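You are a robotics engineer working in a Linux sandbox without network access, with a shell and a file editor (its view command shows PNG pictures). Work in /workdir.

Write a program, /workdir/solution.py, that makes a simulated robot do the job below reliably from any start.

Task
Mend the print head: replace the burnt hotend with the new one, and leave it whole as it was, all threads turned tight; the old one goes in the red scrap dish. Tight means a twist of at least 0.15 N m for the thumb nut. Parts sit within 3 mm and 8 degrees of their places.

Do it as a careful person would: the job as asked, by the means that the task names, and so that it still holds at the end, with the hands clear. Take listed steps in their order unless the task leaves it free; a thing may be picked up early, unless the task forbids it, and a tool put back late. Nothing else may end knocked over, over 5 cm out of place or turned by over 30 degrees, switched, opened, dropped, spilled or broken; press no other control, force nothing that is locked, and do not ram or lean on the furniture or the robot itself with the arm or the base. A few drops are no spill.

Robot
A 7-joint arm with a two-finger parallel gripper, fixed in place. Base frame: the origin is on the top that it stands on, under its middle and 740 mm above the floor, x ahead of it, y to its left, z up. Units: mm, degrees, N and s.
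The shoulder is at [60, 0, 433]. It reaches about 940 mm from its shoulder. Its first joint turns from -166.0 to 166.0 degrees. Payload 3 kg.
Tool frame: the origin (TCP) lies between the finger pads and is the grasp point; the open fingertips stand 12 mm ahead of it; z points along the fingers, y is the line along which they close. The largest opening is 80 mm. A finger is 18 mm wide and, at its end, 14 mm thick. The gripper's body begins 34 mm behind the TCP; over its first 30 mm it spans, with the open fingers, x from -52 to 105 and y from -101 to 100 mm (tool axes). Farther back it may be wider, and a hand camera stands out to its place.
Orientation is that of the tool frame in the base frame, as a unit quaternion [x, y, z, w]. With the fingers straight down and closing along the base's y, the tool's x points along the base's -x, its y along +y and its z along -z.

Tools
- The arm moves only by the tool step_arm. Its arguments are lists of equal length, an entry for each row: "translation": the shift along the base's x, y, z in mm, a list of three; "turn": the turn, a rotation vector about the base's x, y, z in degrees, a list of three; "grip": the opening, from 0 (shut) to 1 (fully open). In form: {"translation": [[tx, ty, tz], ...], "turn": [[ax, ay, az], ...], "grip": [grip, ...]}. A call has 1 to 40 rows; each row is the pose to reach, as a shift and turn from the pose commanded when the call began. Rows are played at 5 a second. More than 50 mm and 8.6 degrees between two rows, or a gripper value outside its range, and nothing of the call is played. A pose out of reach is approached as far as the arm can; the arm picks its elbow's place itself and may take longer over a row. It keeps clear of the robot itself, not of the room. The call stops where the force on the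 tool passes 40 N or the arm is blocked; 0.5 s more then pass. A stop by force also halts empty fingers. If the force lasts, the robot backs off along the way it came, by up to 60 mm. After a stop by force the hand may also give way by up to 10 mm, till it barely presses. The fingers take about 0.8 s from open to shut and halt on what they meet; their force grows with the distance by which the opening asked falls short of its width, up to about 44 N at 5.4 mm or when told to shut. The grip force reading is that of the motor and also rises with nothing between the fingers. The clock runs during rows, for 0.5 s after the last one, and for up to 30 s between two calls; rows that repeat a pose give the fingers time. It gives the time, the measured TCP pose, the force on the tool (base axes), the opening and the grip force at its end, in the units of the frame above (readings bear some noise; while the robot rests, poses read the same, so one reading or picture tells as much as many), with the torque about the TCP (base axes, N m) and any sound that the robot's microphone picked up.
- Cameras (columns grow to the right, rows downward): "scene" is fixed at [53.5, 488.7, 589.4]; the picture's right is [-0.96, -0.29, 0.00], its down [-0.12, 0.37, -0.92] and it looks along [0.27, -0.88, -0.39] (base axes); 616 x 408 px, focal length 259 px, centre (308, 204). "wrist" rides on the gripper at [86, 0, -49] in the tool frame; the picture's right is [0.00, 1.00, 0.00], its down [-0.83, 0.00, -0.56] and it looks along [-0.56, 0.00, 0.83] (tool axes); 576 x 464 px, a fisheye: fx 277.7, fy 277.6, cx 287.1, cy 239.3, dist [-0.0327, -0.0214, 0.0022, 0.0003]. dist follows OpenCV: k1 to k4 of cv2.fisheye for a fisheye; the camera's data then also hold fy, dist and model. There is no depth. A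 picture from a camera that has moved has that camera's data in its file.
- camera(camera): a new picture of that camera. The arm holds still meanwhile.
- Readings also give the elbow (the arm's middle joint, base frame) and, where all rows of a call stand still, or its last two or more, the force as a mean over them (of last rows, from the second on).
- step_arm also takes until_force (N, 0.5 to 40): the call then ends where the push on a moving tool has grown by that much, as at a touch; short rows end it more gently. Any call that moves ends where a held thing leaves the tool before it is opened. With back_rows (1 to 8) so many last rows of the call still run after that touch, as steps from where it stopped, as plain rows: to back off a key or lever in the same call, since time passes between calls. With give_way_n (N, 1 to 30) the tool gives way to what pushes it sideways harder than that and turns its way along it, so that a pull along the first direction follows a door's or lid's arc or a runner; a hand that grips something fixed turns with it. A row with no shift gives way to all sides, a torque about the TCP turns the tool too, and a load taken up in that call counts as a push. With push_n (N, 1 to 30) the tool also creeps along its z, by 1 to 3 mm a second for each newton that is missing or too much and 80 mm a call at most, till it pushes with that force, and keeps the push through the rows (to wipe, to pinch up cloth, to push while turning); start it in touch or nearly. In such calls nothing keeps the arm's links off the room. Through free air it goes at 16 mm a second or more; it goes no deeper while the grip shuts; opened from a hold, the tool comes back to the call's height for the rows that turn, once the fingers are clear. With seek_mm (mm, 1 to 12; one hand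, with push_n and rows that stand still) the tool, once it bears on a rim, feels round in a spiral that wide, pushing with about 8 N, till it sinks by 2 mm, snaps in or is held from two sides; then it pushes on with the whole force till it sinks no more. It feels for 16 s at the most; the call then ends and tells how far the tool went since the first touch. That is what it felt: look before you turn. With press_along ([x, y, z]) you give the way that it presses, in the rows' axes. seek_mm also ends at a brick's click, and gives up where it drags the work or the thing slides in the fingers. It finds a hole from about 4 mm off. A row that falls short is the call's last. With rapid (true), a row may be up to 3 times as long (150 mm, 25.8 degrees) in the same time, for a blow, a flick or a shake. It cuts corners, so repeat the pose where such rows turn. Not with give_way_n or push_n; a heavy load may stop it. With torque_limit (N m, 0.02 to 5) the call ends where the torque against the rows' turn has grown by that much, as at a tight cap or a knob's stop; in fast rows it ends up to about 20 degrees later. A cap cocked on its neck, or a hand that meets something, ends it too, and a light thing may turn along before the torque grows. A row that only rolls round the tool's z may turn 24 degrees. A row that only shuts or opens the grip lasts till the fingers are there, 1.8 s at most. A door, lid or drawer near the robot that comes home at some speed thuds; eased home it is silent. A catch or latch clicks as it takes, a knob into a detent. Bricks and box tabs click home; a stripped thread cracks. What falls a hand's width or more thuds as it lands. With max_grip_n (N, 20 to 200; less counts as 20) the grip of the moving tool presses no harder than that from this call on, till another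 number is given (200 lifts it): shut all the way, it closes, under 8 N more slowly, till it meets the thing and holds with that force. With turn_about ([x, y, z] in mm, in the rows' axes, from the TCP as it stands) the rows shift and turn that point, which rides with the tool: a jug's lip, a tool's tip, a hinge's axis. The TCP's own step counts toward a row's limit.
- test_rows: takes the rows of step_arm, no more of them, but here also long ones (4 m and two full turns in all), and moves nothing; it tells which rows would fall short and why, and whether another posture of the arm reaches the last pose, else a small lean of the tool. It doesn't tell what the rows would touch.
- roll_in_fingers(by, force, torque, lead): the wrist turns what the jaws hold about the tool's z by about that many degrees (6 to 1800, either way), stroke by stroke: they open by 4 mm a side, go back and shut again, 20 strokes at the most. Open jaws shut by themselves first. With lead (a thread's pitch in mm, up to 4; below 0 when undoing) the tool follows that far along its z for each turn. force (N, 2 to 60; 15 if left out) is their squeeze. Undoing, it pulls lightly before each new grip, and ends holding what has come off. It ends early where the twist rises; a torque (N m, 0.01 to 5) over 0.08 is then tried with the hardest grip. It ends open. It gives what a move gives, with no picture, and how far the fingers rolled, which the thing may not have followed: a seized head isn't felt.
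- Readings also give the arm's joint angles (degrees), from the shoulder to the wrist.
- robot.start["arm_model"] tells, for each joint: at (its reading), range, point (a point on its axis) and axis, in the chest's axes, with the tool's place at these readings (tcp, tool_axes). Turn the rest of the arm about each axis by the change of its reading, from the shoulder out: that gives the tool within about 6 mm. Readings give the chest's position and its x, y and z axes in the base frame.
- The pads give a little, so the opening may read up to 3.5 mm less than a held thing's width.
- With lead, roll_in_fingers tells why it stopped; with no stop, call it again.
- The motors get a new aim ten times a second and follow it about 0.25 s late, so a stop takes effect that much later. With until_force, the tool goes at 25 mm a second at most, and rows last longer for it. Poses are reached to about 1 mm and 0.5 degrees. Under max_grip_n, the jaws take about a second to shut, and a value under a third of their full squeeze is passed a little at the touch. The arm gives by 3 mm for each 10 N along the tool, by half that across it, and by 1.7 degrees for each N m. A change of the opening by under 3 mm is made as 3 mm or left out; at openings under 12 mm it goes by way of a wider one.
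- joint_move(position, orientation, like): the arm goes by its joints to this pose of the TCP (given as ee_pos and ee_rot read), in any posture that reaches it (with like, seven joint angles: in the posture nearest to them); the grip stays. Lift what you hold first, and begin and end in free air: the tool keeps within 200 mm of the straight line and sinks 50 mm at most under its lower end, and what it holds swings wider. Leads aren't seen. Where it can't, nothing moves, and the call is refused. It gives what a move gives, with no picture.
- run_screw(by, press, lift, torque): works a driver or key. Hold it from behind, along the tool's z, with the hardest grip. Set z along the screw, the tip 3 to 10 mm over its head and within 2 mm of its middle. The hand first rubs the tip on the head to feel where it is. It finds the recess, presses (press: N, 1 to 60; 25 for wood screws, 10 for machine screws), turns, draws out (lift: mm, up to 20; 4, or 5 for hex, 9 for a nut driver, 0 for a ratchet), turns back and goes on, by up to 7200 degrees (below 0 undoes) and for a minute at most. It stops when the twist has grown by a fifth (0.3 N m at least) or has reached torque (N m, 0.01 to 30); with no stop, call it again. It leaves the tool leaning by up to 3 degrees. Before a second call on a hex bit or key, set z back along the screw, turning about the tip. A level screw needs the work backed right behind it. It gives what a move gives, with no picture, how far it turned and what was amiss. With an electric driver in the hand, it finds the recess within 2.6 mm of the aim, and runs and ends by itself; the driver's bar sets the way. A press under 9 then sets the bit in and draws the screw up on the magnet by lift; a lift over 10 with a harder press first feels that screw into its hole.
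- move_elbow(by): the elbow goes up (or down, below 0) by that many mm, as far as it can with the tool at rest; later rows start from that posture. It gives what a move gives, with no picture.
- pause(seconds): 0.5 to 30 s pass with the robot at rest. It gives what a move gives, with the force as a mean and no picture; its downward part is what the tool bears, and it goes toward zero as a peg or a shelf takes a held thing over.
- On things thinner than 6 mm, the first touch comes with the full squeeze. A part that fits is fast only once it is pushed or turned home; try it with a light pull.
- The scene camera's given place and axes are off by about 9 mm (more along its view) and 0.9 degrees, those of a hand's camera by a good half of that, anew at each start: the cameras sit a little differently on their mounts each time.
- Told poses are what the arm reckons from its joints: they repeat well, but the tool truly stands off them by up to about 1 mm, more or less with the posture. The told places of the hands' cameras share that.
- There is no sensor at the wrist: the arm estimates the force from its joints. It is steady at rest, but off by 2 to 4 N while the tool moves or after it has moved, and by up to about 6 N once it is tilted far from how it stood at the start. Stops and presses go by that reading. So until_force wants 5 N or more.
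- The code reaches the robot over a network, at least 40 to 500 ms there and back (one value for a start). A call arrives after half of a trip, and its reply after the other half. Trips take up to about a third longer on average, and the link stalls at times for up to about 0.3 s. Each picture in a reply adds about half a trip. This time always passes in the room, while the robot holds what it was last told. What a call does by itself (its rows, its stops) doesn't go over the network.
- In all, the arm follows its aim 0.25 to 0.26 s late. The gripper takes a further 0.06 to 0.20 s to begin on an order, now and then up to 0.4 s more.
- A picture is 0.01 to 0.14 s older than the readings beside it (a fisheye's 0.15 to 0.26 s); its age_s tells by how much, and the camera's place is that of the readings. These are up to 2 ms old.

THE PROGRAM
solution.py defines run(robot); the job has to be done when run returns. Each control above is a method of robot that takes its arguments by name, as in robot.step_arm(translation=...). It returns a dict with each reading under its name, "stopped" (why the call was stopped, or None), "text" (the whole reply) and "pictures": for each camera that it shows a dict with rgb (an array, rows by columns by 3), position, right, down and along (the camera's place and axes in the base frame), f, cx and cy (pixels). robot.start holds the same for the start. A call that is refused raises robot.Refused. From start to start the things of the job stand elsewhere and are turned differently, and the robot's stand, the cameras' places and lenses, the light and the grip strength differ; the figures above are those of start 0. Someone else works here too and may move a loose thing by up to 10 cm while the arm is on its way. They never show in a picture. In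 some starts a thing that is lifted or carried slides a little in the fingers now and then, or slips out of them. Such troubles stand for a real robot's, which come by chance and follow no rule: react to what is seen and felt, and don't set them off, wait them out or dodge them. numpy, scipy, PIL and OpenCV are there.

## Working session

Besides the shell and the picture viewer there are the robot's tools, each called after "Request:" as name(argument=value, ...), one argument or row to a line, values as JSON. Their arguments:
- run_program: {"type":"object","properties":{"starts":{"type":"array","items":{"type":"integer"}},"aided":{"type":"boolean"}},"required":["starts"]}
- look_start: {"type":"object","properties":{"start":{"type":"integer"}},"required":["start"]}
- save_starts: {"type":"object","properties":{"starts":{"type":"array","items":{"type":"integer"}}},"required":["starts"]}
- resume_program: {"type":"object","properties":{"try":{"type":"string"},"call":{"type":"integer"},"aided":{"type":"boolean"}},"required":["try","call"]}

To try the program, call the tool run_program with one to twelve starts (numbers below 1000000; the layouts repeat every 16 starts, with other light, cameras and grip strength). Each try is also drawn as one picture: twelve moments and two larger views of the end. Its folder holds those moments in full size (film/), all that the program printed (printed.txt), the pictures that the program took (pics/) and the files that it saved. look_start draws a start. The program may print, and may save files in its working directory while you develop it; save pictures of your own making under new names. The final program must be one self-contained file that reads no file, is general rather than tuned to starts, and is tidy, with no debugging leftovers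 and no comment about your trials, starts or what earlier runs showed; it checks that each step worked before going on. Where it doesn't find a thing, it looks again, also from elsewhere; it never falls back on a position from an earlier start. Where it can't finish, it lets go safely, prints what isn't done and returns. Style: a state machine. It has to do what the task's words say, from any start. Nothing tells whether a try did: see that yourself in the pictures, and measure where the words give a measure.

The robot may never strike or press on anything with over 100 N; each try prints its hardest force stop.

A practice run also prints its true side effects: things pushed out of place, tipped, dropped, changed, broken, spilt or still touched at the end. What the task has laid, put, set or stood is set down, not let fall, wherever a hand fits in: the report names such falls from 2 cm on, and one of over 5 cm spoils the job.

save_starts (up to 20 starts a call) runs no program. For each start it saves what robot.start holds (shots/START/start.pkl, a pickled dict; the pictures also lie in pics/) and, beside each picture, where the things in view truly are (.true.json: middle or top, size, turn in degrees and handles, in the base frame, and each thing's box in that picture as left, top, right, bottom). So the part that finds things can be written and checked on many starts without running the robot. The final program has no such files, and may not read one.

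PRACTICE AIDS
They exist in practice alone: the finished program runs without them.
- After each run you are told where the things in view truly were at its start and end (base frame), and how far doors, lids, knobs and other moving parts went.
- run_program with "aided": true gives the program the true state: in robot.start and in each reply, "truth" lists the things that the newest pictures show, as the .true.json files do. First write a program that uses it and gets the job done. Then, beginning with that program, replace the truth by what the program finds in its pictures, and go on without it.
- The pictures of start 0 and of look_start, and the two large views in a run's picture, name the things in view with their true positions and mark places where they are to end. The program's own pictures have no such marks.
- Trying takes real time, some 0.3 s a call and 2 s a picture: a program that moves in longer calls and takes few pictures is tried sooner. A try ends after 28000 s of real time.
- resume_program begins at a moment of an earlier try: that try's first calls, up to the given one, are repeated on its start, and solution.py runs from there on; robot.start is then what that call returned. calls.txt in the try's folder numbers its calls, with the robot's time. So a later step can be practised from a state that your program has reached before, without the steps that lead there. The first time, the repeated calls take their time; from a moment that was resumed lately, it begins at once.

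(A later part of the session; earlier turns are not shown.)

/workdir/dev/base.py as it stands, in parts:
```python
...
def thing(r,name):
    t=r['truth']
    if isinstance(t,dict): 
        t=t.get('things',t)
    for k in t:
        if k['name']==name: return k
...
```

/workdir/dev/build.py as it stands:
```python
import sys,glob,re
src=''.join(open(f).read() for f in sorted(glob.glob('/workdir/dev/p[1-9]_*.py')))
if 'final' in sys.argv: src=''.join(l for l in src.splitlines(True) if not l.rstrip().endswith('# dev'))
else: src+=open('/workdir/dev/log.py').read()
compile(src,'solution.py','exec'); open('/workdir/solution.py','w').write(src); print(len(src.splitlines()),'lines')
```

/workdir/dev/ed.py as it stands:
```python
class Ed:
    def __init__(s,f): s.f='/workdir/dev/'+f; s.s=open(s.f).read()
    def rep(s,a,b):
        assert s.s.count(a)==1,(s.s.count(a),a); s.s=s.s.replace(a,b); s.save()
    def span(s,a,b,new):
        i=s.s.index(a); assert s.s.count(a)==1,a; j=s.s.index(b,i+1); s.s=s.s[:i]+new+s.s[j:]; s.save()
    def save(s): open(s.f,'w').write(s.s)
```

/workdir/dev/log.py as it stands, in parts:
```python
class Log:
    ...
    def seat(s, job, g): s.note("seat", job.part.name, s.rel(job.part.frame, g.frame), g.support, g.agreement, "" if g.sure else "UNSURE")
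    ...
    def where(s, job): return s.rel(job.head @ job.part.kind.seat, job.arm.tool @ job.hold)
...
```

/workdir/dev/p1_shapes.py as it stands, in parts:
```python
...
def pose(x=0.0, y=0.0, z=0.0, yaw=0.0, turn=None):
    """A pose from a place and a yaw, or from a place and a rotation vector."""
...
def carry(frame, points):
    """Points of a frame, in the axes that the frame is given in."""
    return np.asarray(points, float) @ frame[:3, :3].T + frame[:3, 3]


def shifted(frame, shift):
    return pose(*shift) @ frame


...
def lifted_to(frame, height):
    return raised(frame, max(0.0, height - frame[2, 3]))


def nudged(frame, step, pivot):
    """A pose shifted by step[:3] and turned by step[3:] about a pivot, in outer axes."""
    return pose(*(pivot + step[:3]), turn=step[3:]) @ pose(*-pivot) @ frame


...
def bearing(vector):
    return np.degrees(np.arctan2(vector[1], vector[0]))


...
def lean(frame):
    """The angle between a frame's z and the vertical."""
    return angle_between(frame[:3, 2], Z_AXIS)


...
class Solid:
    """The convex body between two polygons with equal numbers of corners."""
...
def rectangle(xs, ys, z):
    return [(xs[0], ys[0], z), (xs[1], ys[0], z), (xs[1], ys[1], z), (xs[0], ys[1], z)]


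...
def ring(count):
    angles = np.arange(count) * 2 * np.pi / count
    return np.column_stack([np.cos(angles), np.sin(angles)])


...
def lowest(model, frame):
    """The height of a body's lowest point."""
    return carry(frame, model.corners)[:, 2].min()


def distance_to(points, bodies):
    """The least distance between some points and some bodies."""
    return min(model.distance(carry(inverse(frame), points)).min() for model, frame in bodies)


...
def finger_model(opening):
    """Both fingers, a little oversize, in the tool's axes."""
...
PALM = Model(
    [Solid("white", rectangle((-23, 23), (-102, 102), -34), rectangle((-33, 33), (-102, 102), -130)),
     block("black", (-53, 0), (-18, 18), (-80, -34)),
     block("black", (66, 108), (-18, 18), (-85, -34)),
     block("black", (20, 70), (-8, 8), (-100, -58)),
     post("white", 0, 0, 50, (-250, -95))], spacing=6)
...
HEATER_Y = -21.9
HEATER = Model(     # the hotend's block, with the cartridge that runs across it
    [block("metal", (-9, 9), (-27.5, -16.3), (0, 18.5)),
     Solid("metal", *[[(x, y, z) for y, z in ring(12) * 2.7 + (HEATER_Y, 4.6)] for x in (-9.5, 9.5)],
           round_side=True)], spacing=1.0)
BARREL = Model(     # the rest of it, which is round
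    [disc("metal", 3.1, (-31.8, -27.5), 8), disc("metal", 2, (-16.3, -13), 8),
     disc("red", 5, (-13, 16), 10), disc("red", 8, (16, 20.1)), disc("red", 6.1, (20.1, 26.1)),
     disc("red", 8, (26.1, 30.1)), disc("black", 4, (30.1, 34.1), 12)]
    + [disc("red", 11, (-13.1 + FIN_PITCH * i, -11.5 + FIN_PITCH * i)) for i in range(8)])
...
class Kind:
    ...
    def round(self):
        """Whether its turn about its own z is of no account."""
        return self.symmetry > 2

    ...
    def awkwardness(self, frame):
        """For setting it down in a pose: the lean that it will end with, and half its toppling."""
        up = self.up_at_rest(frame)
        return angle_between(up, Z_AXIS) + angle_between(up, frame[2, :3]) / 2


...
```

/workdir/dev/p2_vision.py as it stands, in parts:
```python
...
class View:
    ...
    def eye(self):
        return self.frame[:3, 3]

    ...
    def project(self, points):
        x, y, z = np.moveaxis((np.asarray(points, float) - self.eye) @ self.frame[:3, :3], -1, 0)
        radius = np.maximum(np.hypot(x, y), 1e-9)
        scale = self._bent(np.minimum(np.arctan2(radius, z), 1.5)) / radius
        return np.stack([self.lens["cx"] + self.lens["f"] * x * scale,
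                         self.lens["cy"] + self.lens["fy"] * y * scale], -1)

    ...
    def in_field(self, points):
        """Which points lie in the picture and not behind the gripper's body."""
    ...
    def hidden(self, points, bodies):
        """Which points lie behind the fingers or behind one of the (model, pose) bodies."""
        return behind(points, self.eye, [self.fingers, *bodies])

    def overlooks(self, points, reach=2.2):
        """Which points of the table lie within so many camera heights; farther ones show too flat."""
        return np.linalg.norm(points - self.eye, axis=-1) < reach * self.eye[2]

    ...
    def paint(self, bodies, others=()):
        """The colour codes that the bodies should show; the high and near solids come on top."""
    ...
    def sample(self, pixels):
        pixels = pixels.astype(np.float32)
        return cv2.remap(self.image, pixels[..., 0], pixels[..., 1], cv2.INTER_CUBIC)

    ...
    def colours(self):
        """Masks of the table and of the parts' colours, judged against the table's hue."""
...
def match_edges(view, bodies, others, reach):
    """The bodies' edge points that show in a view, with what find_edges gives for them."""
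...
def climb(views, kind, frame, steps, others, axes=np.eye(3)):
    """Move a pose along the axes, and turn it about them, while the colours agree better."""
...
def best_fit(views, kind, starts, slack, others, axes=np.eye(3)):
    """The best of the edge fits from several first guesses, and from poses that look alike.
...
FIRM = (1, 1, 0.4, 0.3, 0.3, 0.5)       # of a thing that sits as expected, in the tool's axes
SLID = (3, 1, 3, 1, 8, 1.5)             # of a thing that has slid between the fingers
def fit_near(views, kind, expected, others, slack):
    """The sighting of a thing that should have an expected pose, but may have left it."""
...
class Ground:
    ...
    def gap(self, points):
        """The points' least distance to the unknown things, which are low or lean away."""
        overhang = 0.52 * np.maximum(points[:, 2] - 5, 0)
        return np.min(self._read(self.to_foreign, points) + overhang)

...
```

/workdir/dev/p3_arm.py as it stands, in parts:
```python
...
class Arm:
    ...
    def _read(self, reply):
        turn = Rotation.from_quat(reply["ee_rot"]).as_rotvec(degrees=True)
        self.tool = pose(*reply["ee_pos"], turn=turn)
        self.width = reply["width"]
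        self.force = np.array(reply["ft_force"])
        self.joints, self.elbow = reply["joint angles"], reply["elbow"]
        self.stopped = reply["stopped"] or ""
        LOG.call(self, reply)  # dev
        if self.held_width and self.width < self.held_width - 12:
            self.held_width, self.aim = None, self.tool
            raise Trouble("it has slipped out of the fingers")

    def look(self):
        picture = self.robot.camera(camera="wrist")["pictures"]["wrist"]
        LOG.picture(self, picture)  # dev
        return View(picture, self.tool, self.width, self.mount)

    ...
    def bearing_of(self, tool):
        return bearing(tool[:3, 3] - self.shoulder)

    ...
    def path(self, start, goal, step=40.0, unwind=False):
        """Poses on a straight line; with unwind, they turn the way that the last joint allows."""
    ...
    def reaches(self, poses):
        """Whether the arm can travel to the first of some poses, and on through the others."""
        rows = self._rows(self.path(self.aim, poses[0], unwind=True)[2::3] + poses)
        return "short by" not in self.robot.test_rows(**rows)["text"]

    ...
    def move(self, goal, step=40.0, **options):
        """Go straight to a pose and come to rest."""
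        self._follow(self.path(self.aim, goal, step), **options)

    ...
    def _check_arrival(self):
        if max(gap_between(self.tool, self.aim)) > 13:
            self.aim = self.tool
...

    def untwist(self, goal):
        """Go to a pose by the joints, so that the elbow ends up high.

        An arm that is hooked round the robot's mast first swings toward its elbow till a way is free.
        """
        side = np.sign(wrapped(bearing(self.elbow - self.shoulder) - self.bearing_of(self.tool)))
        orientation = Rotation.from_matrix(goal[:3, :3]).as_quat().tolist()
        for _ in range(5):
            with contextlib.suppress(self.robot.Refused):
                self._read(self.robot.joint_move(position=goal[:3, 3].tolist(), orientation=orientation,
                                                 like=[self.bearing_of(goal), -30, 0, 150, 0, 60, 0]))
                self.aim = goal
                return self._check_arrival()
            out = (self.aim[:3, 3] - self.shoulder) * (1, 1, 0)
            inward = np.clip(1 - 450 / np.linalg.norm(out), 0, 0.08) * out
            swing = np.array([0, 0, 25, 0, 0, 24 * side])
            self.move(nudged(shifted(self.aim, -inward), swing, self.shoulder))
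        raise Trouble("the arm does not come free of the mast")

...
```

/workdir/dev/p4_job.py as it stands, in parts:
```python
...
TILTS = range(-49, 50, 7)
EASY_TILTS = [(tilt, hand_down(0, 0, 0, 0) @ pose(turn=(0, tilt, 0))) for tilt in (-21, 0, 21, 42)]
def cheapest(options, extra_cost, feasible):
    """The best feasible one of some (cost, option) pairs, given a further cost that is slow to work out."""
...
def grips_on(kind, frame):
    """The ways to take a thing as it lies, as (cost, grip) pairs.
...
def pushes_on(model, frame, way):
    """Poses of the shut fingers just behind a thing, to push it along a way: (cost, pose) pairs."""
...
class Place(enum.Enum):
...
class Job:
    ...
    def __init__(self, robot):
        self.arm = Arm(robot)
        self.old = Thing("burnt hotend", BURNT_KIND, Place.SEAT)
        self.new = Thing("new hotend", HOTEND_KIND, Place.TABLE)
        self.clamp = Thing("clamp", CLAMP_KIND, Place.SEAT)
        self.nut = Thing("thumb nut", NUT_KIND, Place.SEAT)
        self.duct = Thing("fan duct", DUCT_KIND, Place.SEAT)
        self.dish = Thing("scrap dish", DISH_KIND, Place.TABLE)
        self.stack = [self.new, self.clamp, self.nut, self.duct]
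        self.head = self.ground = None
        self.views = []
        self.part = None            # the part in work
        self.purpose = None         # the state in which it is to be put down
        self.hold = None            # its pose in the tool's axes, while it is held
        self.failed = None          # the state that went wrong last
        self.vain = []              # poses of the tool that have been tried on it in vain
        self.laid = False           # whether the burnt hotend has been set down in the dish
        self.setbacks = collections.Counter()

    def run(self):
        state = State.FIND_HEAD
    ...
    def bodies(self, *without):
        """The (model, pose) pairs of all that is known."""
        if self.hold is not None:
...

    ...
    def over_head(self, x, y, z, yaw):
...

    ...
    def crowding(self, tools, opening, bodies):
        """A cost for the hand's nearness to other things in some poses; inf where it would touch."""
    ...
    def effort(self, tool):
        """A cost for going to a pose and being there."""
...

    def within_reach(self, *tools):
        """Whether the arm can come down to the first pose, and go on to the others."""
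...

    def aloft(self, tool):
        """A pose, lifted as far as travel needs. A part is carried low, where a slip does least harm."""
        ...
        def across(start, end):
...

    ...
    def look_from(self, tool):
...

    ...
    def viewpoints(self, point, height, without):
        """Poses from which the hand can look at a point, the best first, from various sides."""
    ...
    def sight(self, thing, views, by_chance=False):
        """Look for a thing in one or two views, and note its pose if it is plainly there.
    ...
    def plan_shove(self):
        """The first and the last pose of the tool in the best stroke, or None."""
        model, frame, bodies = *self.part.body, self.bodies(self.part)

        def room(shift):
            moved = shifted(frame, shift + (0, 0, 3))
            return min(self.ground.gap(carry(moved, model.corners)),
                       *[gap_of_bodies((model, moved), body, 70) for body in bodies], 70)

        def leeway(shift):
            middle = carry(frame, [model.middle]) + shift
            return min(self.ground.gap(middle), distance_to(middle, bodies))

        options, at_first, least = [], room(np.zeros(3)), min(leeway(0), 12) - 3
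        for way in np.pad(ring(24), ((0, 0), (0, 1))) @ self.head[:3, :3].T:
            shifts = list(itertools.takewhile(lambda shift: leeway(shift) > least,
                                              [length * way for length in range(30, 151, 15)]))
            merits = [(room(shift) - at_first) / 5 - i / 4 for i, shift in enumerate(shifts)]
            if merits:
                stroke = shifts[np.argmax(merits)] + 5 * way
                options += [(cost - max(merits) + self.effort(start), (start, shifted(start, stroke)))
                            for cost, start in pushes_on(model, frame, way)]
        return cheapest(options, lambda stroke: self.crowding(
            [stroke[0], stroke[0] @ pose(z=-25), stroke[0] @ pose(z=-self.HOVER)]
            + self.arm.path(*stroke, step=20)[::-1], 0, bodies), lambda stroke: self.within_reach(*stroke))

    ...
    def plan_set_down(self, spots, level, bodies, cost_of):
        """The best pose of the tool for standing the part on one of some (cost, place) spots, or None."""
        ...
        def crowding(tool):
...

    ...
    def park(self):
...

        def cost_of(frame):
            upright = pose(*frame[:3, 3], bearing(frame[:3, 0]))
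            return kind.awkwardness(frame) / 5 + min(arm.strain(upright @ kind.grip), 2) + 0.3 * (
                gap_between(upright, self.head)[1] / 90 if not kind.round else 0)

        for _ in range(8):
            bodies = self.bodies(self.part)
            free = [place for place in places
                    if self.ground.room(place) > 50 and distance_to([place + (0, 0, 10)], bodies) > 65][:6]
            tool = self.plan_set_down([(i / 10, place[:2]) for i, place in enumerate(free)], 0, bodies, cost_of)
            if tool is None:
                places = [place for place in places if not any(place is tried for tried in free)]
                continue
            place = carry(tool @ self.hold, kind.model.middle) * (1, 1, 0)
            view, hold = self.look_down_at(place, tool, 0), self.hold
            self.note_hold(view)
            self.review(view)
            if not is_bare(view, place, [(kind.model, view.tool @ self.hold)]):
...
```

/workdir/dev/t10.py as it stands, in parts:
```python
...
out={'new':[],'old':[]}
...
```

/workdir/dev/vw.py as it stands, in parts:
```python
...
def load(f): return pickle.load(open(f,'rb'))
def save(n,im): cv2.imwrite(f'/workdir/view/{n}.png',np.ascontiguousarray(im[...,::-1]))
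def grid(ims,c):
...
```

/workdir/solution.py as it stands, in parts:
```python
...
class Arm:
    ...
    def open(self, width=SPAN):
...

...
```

```bash
cd /workdir/dev; cat > lint.py <<'E'
import ast,re,collections,builtins
src=open('/workdir/solution.py').read(); tree=ast.parse(src)
words=collections.Counter(re.findall(r'[A-Za-z_]\w*',src))
for n in ast.walk(tree):
    if isinstance(n,(ast.FunctionDef,ast.ClassDef)) and words[n.name]<2: print('unused def',n.name)
    if isinstance(n,ast.FunctionDef):
        st={x.id for x in ast.walk(n) if isinstance(x,ast.Name) and isinstance(x.ctx,ast.Store)}|{a.arg for a in n.args.args}
        ld={x.id for x in ast.walk(n) if isinstance(x,ast.Name) and isinstance(x.ctx,ast.Load)}
        for v in st-ld-{'_','self'}: print('unused local',n.name,v)
    if isinstance(n,ast.Name) and isinstance(n.ctx,ast.Store) and n.id.isupper() and words[n.id]<2: print('unused const',n.id)
    if isinstance(n,(ast.Import,ast.ImportFrom)):
        for a in n.names:
            if words[a.name]<2: print('unused import',a.name)
sa={n.attr for n in ast.walk(tree) if isinstance(n,ast.Attribute) and isinstance(n.ctx,ast.Store)}
la={n.attr for n in ast.walk(tree) if isinstance(n,ast.Attribute) and isinstance(n.ctx,ast.Load)}
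print('attrs only stored',sa-la)
alls={n.id for n in ast.walk(tree) if isinstance(n,ast.Name) and isinstance(n.ctx,ast.Store)}|{n.name for n in ast.walk(tree) if isinstance(n,(ast.FunctionDef,ast.ClassDef))}|{n.arg for n in ast.walk(tree) if isinstance(n,ast.arg)}|{a.name for n in ast.walk(tree) if isinstance(n,(ast.Import,ast.ImportFrom)) for a in n.names}|set(dir(builtins))|{'np','trouble'}
print('undefined',{n.id for n in ast.walk(tree) if isinstance(n,ast.Name)}-alls)
L=src.split('\n'); print(len(L),'lines', [(w,sum(len(l)>w for l in L)) for w in (100,105,110)])
for i,l in enumerate(L):
    if len(l)>105 or 'LOG' in l or 'dev' in l.split('#')[-1] and '#' in l or l!=l.rstrip(): print(i+1,len(l),l)
E
python lint.py; grep -n "open(" ../solution.py | grep -v "arm.open\|def open"
```

```text
unused import numpy
unused local insert arm
attrs only stored {'force'}
undefined set()
2087 lines [(100, 55), (105, 18), (110, 5)]
487 112         return np.mean(self.overlooks(points, 1.6) & self.in_field(points) & ~self.hidden(points, others)) > 0.6
759 106     banks = np.minimum(np.maximum.accumulate(light, 1), np.maximum.accumulate(light[:, ::-1], 1)[:, ::-1])
782 106     faces = [hotend @ pose(*HEATER.middle, turn=(0, roll, 0)) @ pose(z=9.3) for roll in (0, 90, 180, 270)]
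827 107         return np.sum(weights * np.exp(-(offsets / 1.4) ** 2)) / max(len(offsets), 20) + 0.06 * (roll == 0)
955 111     leaders = [guess for group in guesses.values() for guess in sorted(group, key=lambda guess: -guess[0])[:3]]
957 113     starts = [climb(views, kind, frame, (3, 3, 0, 0, 0, 6), others) for score, frame in leaders if score > least]
979 107         if np.linalg.norm(ends[0] - ends[1]) < 14 and -10 < ends[:, 2].mean() < 105 and max(lengths) < 450:
981 107     tilts = [(0, 0, 0), (180, 0, 0)] + [(*(angle * axis), 0) for angle in (45, 90, 135) for axis in ring(8)
1242 108     """The best feasible one of some (cost, option) pairs, given a further cost that is slow to work out."""
1483 108                 gaps = [self.ground.gap(carry(tool, PALM.corners)) for tool in [start] + across(start, end)]
1499 109         """Look past the held part at a place: from over a pose, with the fingers straight down if may be."""
1501 106         return self.look_from(plumb if self.arm.reaches([plumb]) else self.aloft(lifted_to(tool, height)))
1575 106             for tool in itertools.islice(self.viewpoints(point, height, thing), 3 if height < 240 else 2):
1779 107             + self.arm.path(*stroke, step=20)[::-1], 0, bodies), lambda stroke: self.within_reach(*stroke))
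1808 106         """The best pose of the tool for standing the part on one of some (cost, place) spots, or None."""
1814 112             bottom = min(lowest(kind.model, tool @ self.hold), lowest(finger_model(round(opening)), tool) - 2.1)
1867 107                     if self.ground.room(place) > 50 and distance_to([place + (0, 0, 10)], bodies) > 65][:6]
1868 112             tool = self.plan_set_down([(i / 10, place[:2]) for i, place in enumerate(free)], 0, bodies, cost_of)
936:            if ground.is_open(view, view.at_height(middle_of(blob), 20))
1037:    def is_open(self, view, place):
```

```bash
cd /workdir/dev; for f in p1_shapes.py p2_vision.py p3_arm.py p4_job.py; do awk -v f=$f 'length>100 && !/# dev$/ {print f":"NR": "$0}' $f; done
```

```text
p1_shapes.py:245:     [Solid("white", rectangle((-23, 23), (-102, 102), -34), rectangle((-33, 33), (-102, 102), -130)),
p1_shapes.py:272:      Solid("metal", *[[(x, y, z) for y, z in ring(12) * 2.7 + (HEATER_Y, 4.6)] for x in (-9.5, 9.5)],
p2_vision.py:61:         return np.stack([self.project(points + 0.01 * axis) - pixels for axis in np.eye(3)], -1) * 100
p2_vision.py:70:         local = np.stack([x / radius * np.sin(angle), y / radius * np.sin(angle), np.cos(angle)], -1)
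p2_vision.py:93:         """Which points of the table lie within so many camera heights; farther ones show too flat."""
p2_vision.py:99:         return np.mean(self.overlooks(points, 1.6) & self.in_field(points) & ~self.hidden(points, others)) > 0.6
p2_vision.py:111:                 ranks = high[:, 2] - np.linalg.norm(((low + high) / 2 - self.eye)[:, :2], axis=1) / 2
p2_vision.py:238:     return np.sum((weights > 0) * np.exp(-((offsets - rows @ step) / 0.8) ** 2)) / max(len(rows), 30)
p2_vision.py:335:         moot = 0.45 * np.count_nonzero(expected & seen & (view.paint(alike) == code)) if alike else 0
p2_vision.py:337:         faults += (np.count_nonzero(missing) - 0.7 * np.count_nonzero(missing & view.colours["black"])
p2_vision.py:371:     banks = np.minimum(np.maximum.accumulate(light, 1), np.maximum.accumulate(light[:, ::-1], 1)[:, ::-1])
p2_vision.py:383:     light = np.log(np.maximum(view.sample(view.project(carry(clamp, strip)))[..., 2].mean(0), 0) + 10)
p2_vision.py:394:     faces = [hotend @ pose(*HEATER.middle, turn=(0, roll, 0)) @ pose(z=9.3) for roll in (0, 90, 180, 270)]
p2_vision.py:409:     return np.interp(mottle, *(((0.02, 0.05), (0.15, 0)) if nearest % 2 else ((0.05, 0.11), (0, 0.3))))
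p2_vision.py:437:         matches = [match_edges(view, [(HEATER, frame)], [(BARREL, frame), *others], 3) for view in views]
p2_vision.py:439:         return np.sum(weights * np.exp(-(offsets / 1.4) ** 2)) / max(len(offsets), 20) + 0.06 * (roll == 0)
p2_vision.py:477:     best = max(map(fit, starts), key=lambda sighting: sighting.merit + 0.1 * (lean(sighting.frame) < 30))
p2_vision.py:510:     rough = climb(views, kind, expected, 0.6 * np.where(np.greater(slack, 2), slack, 0), others, axes)
p2_vision.py:568:     leaders = [guess for group in guesses.values() for guess in sorted(group, key=lambda guess: -guess[0])[:3]]
p2_vision.py:570:     starts = [climb(views, kind, frame, (3, 3, 0, 0, 0, 6), others) for score, frame in leaders if score > least]
p2_vision.py:592:         if np.linalg.norm(ends[0] - ends[1]) < 14 and -10 < ends[:, 2].mean() < 105 and max(lengths) < 450:
p2_vision.py:594:     tilts = [(0, 0, 0), (180, 0, 0)] + [(*(angle * axis), 0) for angle in (45, 90, 135) for axis in ring(8)
p3_arm.py:70:         """The pose turned about the vertical, so that the last joint stands that far from its middle."""
p3_arm.py:135:         An arm that is hooked round the robot's mast first swings toward its elbow till a way is free.
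p3_arm.py:141:                 self._read(self.robot.joint_move(position=goal[:3, 3].tolist(), orientation=orientation,
p3_arm.py:142:                                                  like=[self.bearing_of(goal), -30, 0, 150, 0, 60, 0]))
p4_job.py:10:     """The best feasible one of some (cost, option) pairs, given a further cost that is slow to work out."""
p4_job.py:31:     """Poses of the tool that close level enough along a direction, near a point: (cost, pose) pairs."""
p4_job.py:35:     for side, tilt, (x, z) in itertools.product((1, -1), TILTS, ((0, -2), (0, -6), (4, -3), (-4, -3))):
p4_job.py:58:                 outcome = min(kind.awkwardness(hand @ hold) + abs(tilt) / 2 for tilt, hand in EASY_TILTS)
p4_job.py:83:     return sorted(shifts, key=lambda shift: (round(np.linalg.norm(shift), 2), bearing(shift)))[:count]
p4_job.py:211:         """A cost for the hand's nearness to other things in some poses; inf where it would touch."""
p4_job.py:233:         """A pose, lifted as far as travel needs. A part is carried low, where a slip does least harm."""
p4_job.py:236:             corners = np.vstack([carry(frame, model.corners) for model, frame in self.bodies(self.part)])
p4_job.py:238:             bottom = min(lowest(self.part.kind.model, tool @ self.hold), lowest(finger_model(40), tool))
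p4_job.py:253:                 gaps = [self.ground.gap(carry(tool, PALM.corners)) for tool in [start] + across(start, end)]
p4_job.py:256:                     stops[:0] = [self.aloft(shifted(tool, front - tool[:3, 3])) for tool in (start, end)]
p4_job.py:269:         """Look past the held part at a place: from over a pose, with the fingers straight down if may be."""
p4_job.py:271:         return self.look_from(plumb if self.arm.reaches([plumb]) else self.aloft(lifted_to(tool, height)))
p4_job.py:347:             for tool in itertools.islice(self.viewpoints(point, height, thing), 3 if height < 240 else 2):
p4_job.py:349:                 if (len(views) > 1 or thing.place is not Place.UNKNOWN) and self.sight(thing, views):
p4_job.py:357:         sighting = fit_near([view], self.part.kind, view.tool @ self.hold, self.bodies(self.part), SLID)
p4_job.py:464:             sighting = best_fit([arm.look()], kind, [part.frame], FIRM, self.bodies(part), tool[:3, :3])
p4_job.py:490:             [(cost + self.effort(grip.tool), grip) for cost, grip in grips_on(part.kind, part.frame)],
p4_job.py:552:                 options += [(cost - max(merits) + self.effort(start), (start, shifted(start, stroke)))
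p4_job.py:556:             + self.arm.path(*stroke, step=20)[::-1], 0, bodies), lambda stroke: self.within_reach(*stroke))
p4_job.py:586:         """The best pose of the tool for standing the part on one of some (cost, place) spots, or None."""
p4_job.py:592:             bottom = min(lowest(kind.model, tool @ self.hold), lowest(finger_model(round(opening)), tool) - 2.1)
p4_job.py:633:         places = [carry(self.head, (x, y, 0)) for x in range(-300, 301, 50) for y in range(-280, -79, 40)
p4_job.py:635:         places = [place for place in places if 380 < np.linalg.norm((place - arm.shoulder)[:2]) < 720]
p4_job.py:646:                     if self.ground.room(place) > 50 and distance_to([place + (0, 0, 10)], bodies) > 65][:6]
p4_job.py:647:             tool = self.plan_set_down([(i / 10, place[:2]) for i, place in enumerate(free)], 0, bodies, cost_of)
p4_job.py:688:         """Bring the part to its seat. If it is held badly or the wrong way round, take it anew first."""
p4_job.py:765:             arm.move(nudged(arm.aim, np.array([0, 0, -0.3, 0, 0, -120]), (arm.aim @ self.hold)[:3, 3]))
p4_job.py:806:         return [self.look_from(self.over_head(*place)) for place in ((0, 10, 118, 90), (15, 0, 118, 10))]
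```

```bash
cd /workdir/dev; mkdir -p bak2; cp p[1-4]_*.py bak2/; python - <<'E'
from ed import Ed
e=Ed('p2_vision.py')
e.rep('"""Which points of the table lie within so many camera heights; farther ones show too flat."""','"""Which table points lie within so many camera heights; farther ones show too flat."""')
e.rep('''        return np.stack([self.project(points + 0.01 * axis) - pixels for axis in np.eye(3)], -1) * 100''','''        steps = [self.project(points + 0.01 * axis) - pixels for axis in np.eye(3)]
        return np.stack(steps, -1) * 100''')
e.rep('''        local = np.stack([x / radius * np.sin(angle), y / radius * np.sin(angle), np.cos(angle)], -1)''','''        sine = np.sin(angle)
        local = np.stack([x / radius * sine, y / radius * sine, np.cos(angle)], -1)''')
e.rep('''        return np.mean(self.overlooks(points, 1.6) & self.in_field(points) & ~self.hidden(points, others)) > 0.6''','''        shown = self.overlooks(points, 1.6) & self.in_field(points) & ~self.hidden(points, others)
        return shown.mean() > 0.6''')
e.rep('''                ranks = high[:, 2] - np.linalg.norm(((low + high) / 2 - self.eye)[:, :2], axis=1) / 2''','''                distances = np.linalg.norm(((low + high) / 2 - self.eye)[:, :2], axis=1)
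                ranks = high[:, 2] - distances / 2''')
e.rep('''    return np.sum((weights > 0) * np.exp(-((offsets - rows @ step) / 0.8) ** 2)) / max(len(rows), 30)''','''    confirmed = (weights > 0) * np.exp(-((offsets - rows @ step) / 0.8) ** 2)
    return confirmed.sum() / max(len(rows), 30)''')
e.rep('''        moot = 0.45 * np.count_nonzero(expected & seen & (view.paint(alike) == code)) if alike else 0''','''        backed = view.paint(alike) == code if alike else False
        moot = 0.45 * np.count_nonzero(expected & seen & backed)''')
e.rep('''        faults += (np.count_nonzero(missing) - 0.7 * np.count_nonzero(missing & view.colours["black"])
''','''        faults += (np.count_nonzero(missing)
                   - 0.7 * np.count_nonzero(missing & view.colours["black"])
''')
e.rep('''    banks = np.minimum(np.maximum.accumulate(light, 1), np.maximum.accumulate(light[:, ::-1], 1)[:, ::-1])''','''    banks = np.minimum(np.maximum.accumulate(light, 1),
                       np.maximum.accumulate(light[:, ::-1], 1)[:, ::-1])''')
e.rep('''    light = np.log(np.maximum(view.sample(view.project(carry(clamp, strip)))[..., 2].mean(0), 0) + 10)''','''    blue = view.sample(view.project(carry(clamp, strip)))[..., 2]
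    light = np.log(np.maximum(blue.mean(0), 0) + 10)''')
e.rep('''    faces = [hotend @ pose(*HEATER.middle, turn=(0, roll, 0)) @ pose(z=9.3) for roll in (0, 90, 180, 270)]''','''    faces = [hotend @ pose(*HEATER.middle, turn=(0, roll, 0)) @ pose(z=9.3)
             for roll in (0, 90, 180, 270)]''')
e.rep('''    return np.interp(mottle, *(((0.02, 0.05), (0.15, 0)) if nearest % 2 else ((0.05, 0.11), (0, 0.3))))''','''    if nearest % 2:
        return np.interp(mottle, (0.02, 0.05), (0.15, 0))
    return np.interp(mottle, (0.05, 0.11), (0, 0.3))''')
e.rep('''        matches = [match_edges(view, [(HEATER, frame)], [(BARREL, frame), *others], 3) for view in views]''','''        matches = [match_edges(view, [(HEATER, frame)], [(BARREL, frame), *others], 3)
                   for view in views]''')
e.rep('''        return np.sum(weights * np.exp(-(offsets / 1.4) ** 2)) / max(len(offsets), 20) + 0.06 * (roll == 0)''','''        confirmed = weights * np.exp(-(offsets / 1.4) ** 2)
        return confirmed.sum() / max(len(offsets), 20) + 0.06 * (roll == 0)''')
e.rep('''    best = max(map(fit, starts), key=lambda sighting: sighting.merit + 0.1 * (lean(sighting.frame) < 30))''','''    best = max(map(fit, starts),
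               key=lambda sighting: sighting.merit + 0.1 * (lean(sighting.frame) < 30))''')
e.rep('''    rough = climb(views, kind, expected, 0.6 * np.where(np.greater(slack, 2), slack, 0), others, axes)''','''    steps = 0.6 * np.where(np.greater(slack, 2), slack, 0)
    rough = climb(views, kind, expected, steps, others, axes)''')
e.rep('''    leaders = [guess for group in guesses.values() for guess in sorted(group, key=lambda guess: -guess[0])[:3]]''','''    leaders = [guess for group in guesses.values()
               for guess in sorted(group, key=lambda guess: -guess[0])[:3]]''')
e.rep('''    starts = [climb(views, kind, frame, (3, 3, 0, 0, 0, 6), others) for score, frame in leaders if score > least]''','''    starts = [climb(views, kind, frame, (3, 3, 0, 0, 0, 6), others)
              for score, frame in leaders if score > least]''')
e.rep('''        if np.linalg.norm(ends[0] - ends[1]) < 14 and -10 < ends[:, 2].mean() < 105 and max(lengths) < 450:''','''        if (np.linalg.norm(ends[0] - ends[1]) < 14 and -10 < ends[:, 2].mean() < 105
                and max(lengths) < 450):''')
e.rep('''    tilts = [(0, 0, 0), (180, 0, 0)] + [(*(angle * axis), 0) for angle in (45, 90, 135) for axis in ring(8)
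                                        if bearing(axis) % 360 < 360 / kind.symmetry - 1]''','''    tilts = [(0, 0, 0), (180, 0, 0)]
    tilts += [(*(angle * axis), 0) for angle in (45, 90, 135) for axis in ring(8)
              if bearing(axis) % 360 < 360 / kind.symmetry - 1]''')
e=Ed('p1_shapes.py')
e.rep('''    [Solid("white", rectangle((-23, 23), (-102, 102), -34), rectangle((-33, 33), (-102, 102), -130)),''','''    [Solid("white", rectangle((-23, 23), (-102, 102), -34),
           rectangle((-33, 33), (-102, 102), -130)),''')
e.rep('''     Solid("metal", *[[(x, y, z) for y, z in ring(12) * 2.7 + (HEATER_Y, 4.6)] for x in (-9.5, 9.5)],
           round_side=True)], spacing=1.0)''','''     Solid("metal", *[[(x, y, z) for y, z in ring(12) * 2.7 + (HEATER_Y, 4.6)]
                      for x in (-9.5, 9.5)], round_side=True)], spacing=1.0)''')
e=Ed('p3_arm.py')
e.rep('"""The pose turned about the vertical, so that the last joint stands that far from its middle."""','"""The pose turned about the vertical till the last joint is that far from its middle."""')
e.rep("An arm that is hooked round the robot's mast first swings toward its elbow till a way is free.","If the arm is hooked round the robot's mast, it swings toward its elbow till a way is free.")
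e.rep('''        orientation = Rotation.from_matrix(goal[:3, :3]).as_quat().tolist()
''','''        order = {"position": goal[:3, 3].tolist(),
                 "orientation": Rotation.from_matrix(goal[:3, :3]).as_quat().tolist(),
                 "like": [self.bearing_of(goal), -30, 0, 150, 0, 60, 0]}
''')
e.rep('''                self._read(self.robot.joint_move(position=goal[:3, 3].tolist(), orientation=orientation,
                                                 like=[self.bearing_of(goal), -30, 0, 150, 0, 60, 0]))
                self.aim = goal
                return self._check_arrival()
''','''                self._read(self.robot.joint_move(**order))
                self.aim = goal
                self._check_arrival()
                return
''')
e.rep('''        self.force = np.array(reply["ft_force"])
''','''        self.force = np.array(reply["ft_force"])  # dev
''')
e=Ed('p4_job.py')
e.rep('"""The best feasible one of some (cost, option) pairs, given a further cost that is slow to work out."""','"""The best feasible one of some (cost, option) pairs; the extra cost is slow to work out."""')
e.rep('"""Poses of the tool that close level enough along a direction, near a point: (cost, pose) pairs."""','"""(cost, pose) pairs of the tool near a point, closing along a direction if that is level."""')
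e.rep('''    for side, tilt, (x, z) in itertools.product((1, -1), TILTS, ((0, -2), (0, -6), (4, -3), (-4, -3))):''','''    offsets = (0, -2), (0, -6), (4, -3), (-4, -3)
    for side, tilt, (x, z) in itertools.product((1, -1), TILTS, offsets):''')
e.rep('''                outcome = min(kind.awkwardness(hand @ hold) + abs(tilt) / 2 for tilt, hand in EASY_TILTS)''','''                outcome = min(kind.awkwardness(hand @ hold) + abs(tilt) / 2
                              for tilt, hand in EASY_TILTS)''')
e.rep('''    return sorted(shifts, key=lambda shift: (round(np.linalg.norm(shift), 2), bearing(shift)))[:count]''','''    shifts.sort(key=lambda shift: (round(np.linalg.norm(shift), 2), bearing(shift)))
    return shifts[:count]''')
e.rep('''"""A cost for the hand's nearness to other things in some poses; inf where it would touch."""''','''"""A cost for the hand's nearness to other things in some poses; inf if it would touch."""''')
e.rep('"""A pose, lifted as far as travel needs. A part is carried low, where a slip does least harm."""','"""A pose, lifted as travel needs. A part is carried low, where a slip does least harm."""')
e.rep('''            corners = np.vstack([carry(frame, model.corners) for model, frame in self.bodies(self.part)])''','''            corners = np.vstack([carry(frame, model.corners)
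                                 for model, frame in self.bodies(self.part)])''')
e.rep('''            bottom = min(lowest(self.part.kind.model, tool @ self.hold), lowest(finger_model(40), tool))''','''            bottom = min(lowest(self.part.kind.model, tool @ self.hold),
                         lowest(finger_model(40), tool))''')
e.rep('''                gaps = [self.ground.gap(carry(tool, PALM.corners)) for tool in [start] + across(start, end)]''','''                gaps = [self.ground.gap(carry(tool, PALM.corners))
                        for tool in [start] + across(start, end)]''')
e.rep('''                    stops[:0] = [self.aloft(shifted(tool, front - tool[:3, 3])) for tool in (start, end)]''','''                    stops[:0] = [self.aloft(shifted(tool, front - tool[:3, 3]))
                                 for tool in (start, end)]''')
e.rep('"""Look past the held part at a place: from over a pose, with the fingers straight down if may be."""','"""Look past the held part at a place: with the fingers plumb, or else from over a pose."""')
e.rep('''        return self.look_from(plumb if self.arm.reaches([plumb]) else self.aloft(lifted_to(tool, height)))''','''        if self.arm.reaches([plumb]):
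            return self.look_from(plumb)
        return self.look_from(self.aloft(lifted_to(tool, height)))''')
e.rep('''            views = []
            for tool in itertools.islice(self.viewpoints(point, height, thing), 3 if height < 240 else 2):''','''            views, sides = [], 3 if height < 240 else 2
            for tool in itertools.islice(self.viewpoints(point, height, thing), sides):''')
e.rep('''                if (len(views) > 1 or thing.place is not Place.UNKNOWN) and self.sight(thing, views):''','''                enough = len(views) > 1 or thing.place is not Place.UNKNOWN
                if enough and self.sight(thing, views):''')
e.rep('''        sighting = fit_near([view], self.part.kind, view.tool @ self.hold, self.bodies(self.part), SLID)''','''        expected = view.tool @ self.hold
        sighting = fit_near([view], self.part.kind, expected, self.bodies(self.part), SLID)''')
e.rep('''            sighting = best_fit([arm.look()], kind, [part.frame], FIRM, self.bodies(part), tool[:3, :3])''','''            view = arm.look()
            sighting = best_fit([view], kind, [part.frame], FIRM, self.bodies(part), tool[:3, :3])''')
e.rep('''            [(cost + self.effort(grip.tool), grip) for cost, grip in grips_on(part.kind, part.frame)],''','''            [(cost + self.effort(grip.tool), grip)
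             for cost, grip in grips_on(part.kind, part.frame)],''')
e.rep('''                options += [(cost - max(merits) + self.effort(start), (start, shifted(start, stroke)))
                            for cost, start in pushes_on(model, frame, way)]
        return cheapest(options, lambda stroke: self.crowding(
            [stroke[0], stroke[0] @ pose(z=-25), stroke[0] @ pose(z=-self.HOVER)]
            + self.arm.path(*stroke, step=20)[::-1], 0, bodies), lambda stroke: self.within_reach(*stroke))''','''                for cost, start in pushes_on(model, frame, way):
                    stroke = start, shifted(start, push)
                    options.append((cost - max(merits) + self.effort(start), stroke))
        return cheapest(options, crowding, lambda stroke: self.within_reach(*stroke))''')
e.rep('''                stroke = shifts[np.argmax(merits)] + 5 * way''','''                push = shifts[np.argmax(merits)] + 5 * way''')
e.rep('''        options, at_first, least = [], room(np.zeros(3))''','''        def crowding(stroke):
            approach = [stroke[0] @ pose(z=-back) for back in (0, 25, self.HOVER)]
            return self.crowding(approach + self.arm.path(*stroke, step=20)[::-1], 0, bodies)

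        options, at_first, least = [], room(np.zeros(3))''')
e.rep('"""The best pose of the tool for standing the part on one of some (cost, place) spots, or None."""','"""The best tool pose for standing the part on one of some (cost, place) spots, or None."""')
e.rep('''            bottom = min(lowest(kind.model, tool @ self.hold), lowest(finger_model(round(opening)), tool) - 2.1)''','''            bottom = min(lowest(kind.model, tool @ self.hold),
                         lowest(finger_model(round(opening)), tool) - 2.1)''')
e.rep('''        places = [carry(self.head, (x, y, 0)) for x in range(-300, 301, 50) for y in range(-280, -79, 40)
                  if np.hypot(x, y) > 155]
        places = [place for place in places if 380 < np.linalg.norm((place - arm.shoulder)[:2]) < 720]''','''        places = [carry(self.head, (x, y, 0)) for x in range(-300, 301, 50)
                  for y in range(-280, -79, 40) if np.hypot(x, y) > 155]
        places = [place for place in places if 380 < np.hypot(*(place - arm.shoulder)[:2]) < 720]''')
e.rep('''            free = [place for place in places
                    if self.ground.room(place) > 50 and distance_to([place + (0, 0, 10)], bodies) > 65][:6]
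            tool = self.plan_set_down([(i / 10, place[:2]) for i, place in enumerate(free)], 0, bodies, cost_of)''','''            free = [place for place in places if self.ground.room(place) > 50
                    and distance_to([place + (0, 0, 10)], bodies) > 65][:6]
            spots = [(i / 10, place[:2]) for i, place in enumerate(free)]
            tool = self.plan_set_down(spots, 0, bodies, cost_of)''')
e.rep('''"""Bring the part to its seat. If it is held badly or the wrong way round, take it anew first."""
        arm, part, kind = self.arm, self.part, self.part.kind''','''"""Bring the part to its seat; one held badly or the wrong way round is taken anew."""
        part, kind = self.part, self.part.kind''')
e.rep('''            arm.move(nudged(arm.aim, np.array([0, 0, -0.3, 0, 0, -120]), (arm.aim @ self.hold)[:3, 3]))''','''            axis = (arm.aim @ self.hold)[:3, 3]
            arm.move(nudged(arm.aim, np.array([0, 0, -0.3, 0, 0, -120]), axis))''')
e.rep('''        return [self.look_from(self.over_head(*place)) for place in ((0, 10, 118, 90), (15, 0, 118, 10))]''','''        return [self.look_from(self.over_head(*place))
                for place in ((0, 10, 118, 90), (15, 0, 118, 10))]''')
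E
python build.py final; python lint.py; awk 'length>100' ../solution.py; grep -n "def plan_shove" -A32 ../solution.py; grep -n "Refused\|import" ../solution.py
```

```text
2128 lines
unused import numpy
attrs only stored set()
undefined set()
2129 lines [(100, 0), (105, 0), (110, 0)]
1790:    def plan_shove(self):
1791-        """The first and the last pose of the tool in the best stroke, or None."""
1792-        model, frame, bodies = *self.part.body, self.bodies(self.part)
1793-
1794-        def room(shift):
1795-            moved = shifted(frame, shift + (0, 0, 3))
1796-            return min(self.ground.gap(carry(moved, model.corners)),
1797-                       *[gap_of_bodies((model, moved), body, 70) for body in bodies], 70)
1798-
1799-        def leeway(shift):
1800-            middle = carry(frame, [model.middle]) + shift
1801-            return min(self.ground.gap(middle), distance_to(middle, bodies))
1802-
1803-        def crowding(stroke):
1804-            approach = [stroke[0] @ pose(z=-back) for back in (0, 25, self.HOVER)]
1805-            return self.crowding(approach + self.arm.path(*stroke, step=20)[::-1], 0, bodies)
1806-
1807-        options, at_first, least = [], room(np.zeros(3)), min(leeway(0), 12) - 3
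1808-        for way in np.pad(ring(24), ((0, 0), (0, 1))) @ self.head[:3, :3].T:
1809-            shifts = list(itertools.takewhile(lambda shift: leeway(shift) > least,
1810-                                              [length * way for length in range(30, 151, 15)]))
1811-            merits = [(room(shift) - at_first) / 5 - i / 4 for i, shift in enumerate(shifts)]
1812-            if merits:
1813-                push = shifts[np.argmax(merits)] + 5 * way
1814-                for cost, start in pushes_on(model, frame, way):
1815-                    stroke = start, shifted(start, push)
1816-                    options.append((cost - max(merits) + self.effort(start), stroke))
1817-        return cheapest(options, crowding, lambda stroke: self.within_reach(*stroke))
1818-
1819-    def shove(self):
1820-        """Push a part that is hemmed in out into the open, with the shut fingertips."""
1821-        arm, part = self.arm, self.part
1822-        stroke = self.plan_shove()
7:import collections
8:import contextlib
9:import enum
10:import functools
11:import itertools
12:from dataclasses import dataclass, replace
14:import cv2
15:import numpy as np
16:from scipy import ndimage
17:from scipy.spatial.transform import Rotation
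1200:            with contextlib.suppress(self.robot.Refused):
1429:            except (Trouble, self.arm.robot.Refused) as trouble:
2114:            with contextlib.suppress(Trouble, arm.robot.Refused):
2117:        with contextlib.suppress(Trouble, arm.robot.Refused):
```

```bash
cd /workdir/dev; python - <<'E'
exec(open('vw.py').read())
import glob
s=load('/workdir/shots/7/start.pkl')
ims=[]
for k,p in s['pictures'].items():
    r=p['rgb']; print(k,r.shape,r.mean(),r.max(),np.percentile(r,[50,90,99,99.9]))
    g=cv2.GaussianBlur(r.astype(np.float32),(0,0),1.5); ims.append(cv2.resize(np.clip(g/max(np.percentile(g,99),1e-3)*255,0,255).astype(np.uint8),(600,450)))
for f in sorted(glob.glob('/workdir/runs/*_start120/pics/*.png'))[:2]:
    r=cv2.imread(f)[...,::-1]; print(f,r.mean(),r.max())
    g=cv2.GaussianBlur(r.astype(np.float32),(0,0),1.5); ims.append(cv2.resize(np.clip(g/max(np.percentile(g,99),1e-3)*255,0,255).astype(np.uint8),(600,450)))
save('a',grid(ims,2))
E
```

```text
scene (408, 616, 3) 1.444526674306086 12 [1. 4. 6. 8.]
wrist (464, 576, 3) 0.9523492377075351 6 [1. 2. 3. 4.]
/workdir/runs/041_start120/pics/000_scene.png 1.3637185934980052 119
/workdir/runs/041_start120/pics/000_wrist.png 1.0045647749042146 4
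```

View /workdir/view/a.png

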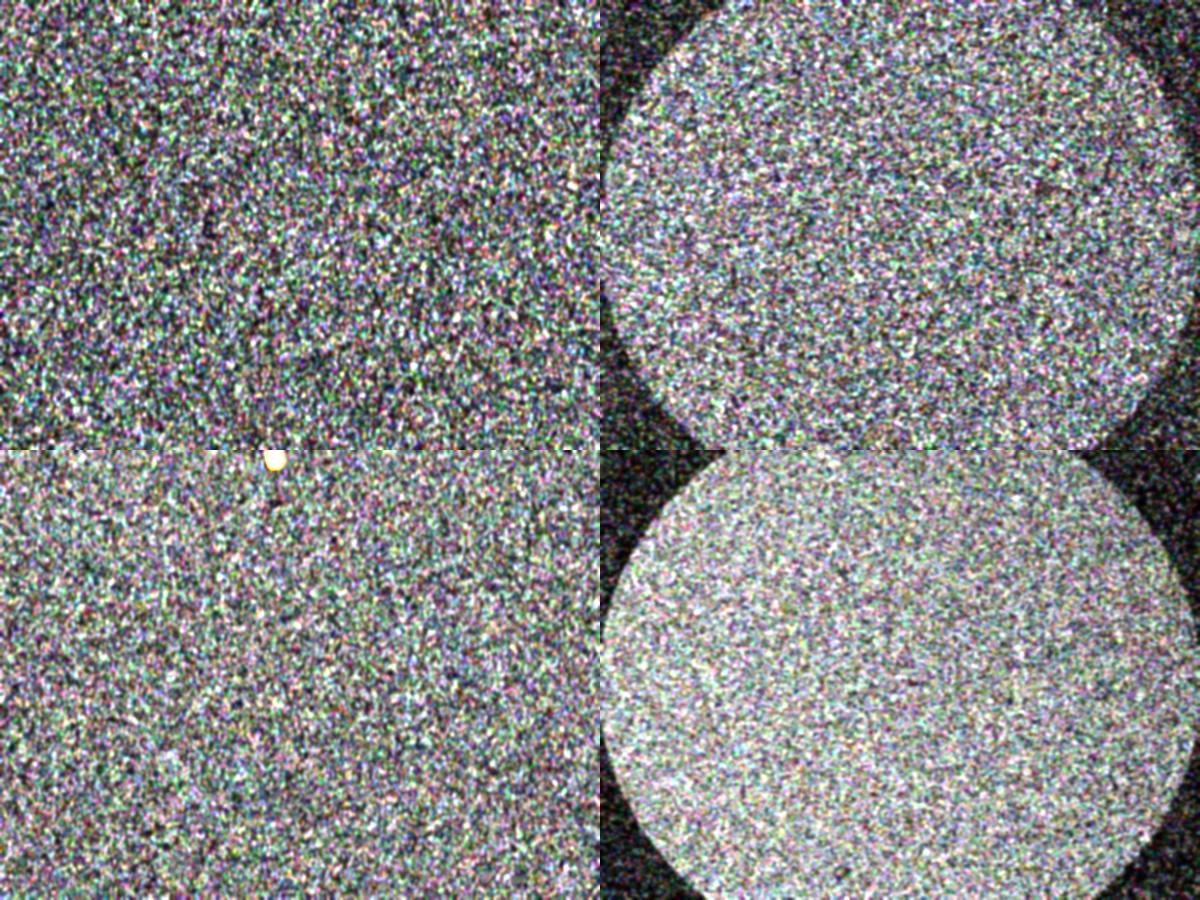

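```bash
cd /workdir/dev; python - <<'E'
from ed import Ed
e=Ed('p4_job.py')
e.rep('''        self.setbacks = collections.Counter()
''','''        self.setbacks = collections.Counter()
        self.faults = Trouble, robot.Refused, ValueError, cv2.error     # the last two from fits
''')
e.rep('''            except (Trouble, self.arm.robot.Refused) as trouble:''','''            except self.faults as trouble:''')
e.s=e.s.replace('contextlib.suppress(Trouble, arm.robot.Refused)','contextlib.suppress(*self.faults)'); e.save()
E
python build.py final; python lint.py; cp ../solution.py bak2/final1.py
```

```text
2129 lines
unused import numpy
attrs only stored set()
undefined set()
2130 lines [(100, 0), (105, 0), (110, 0)]
```

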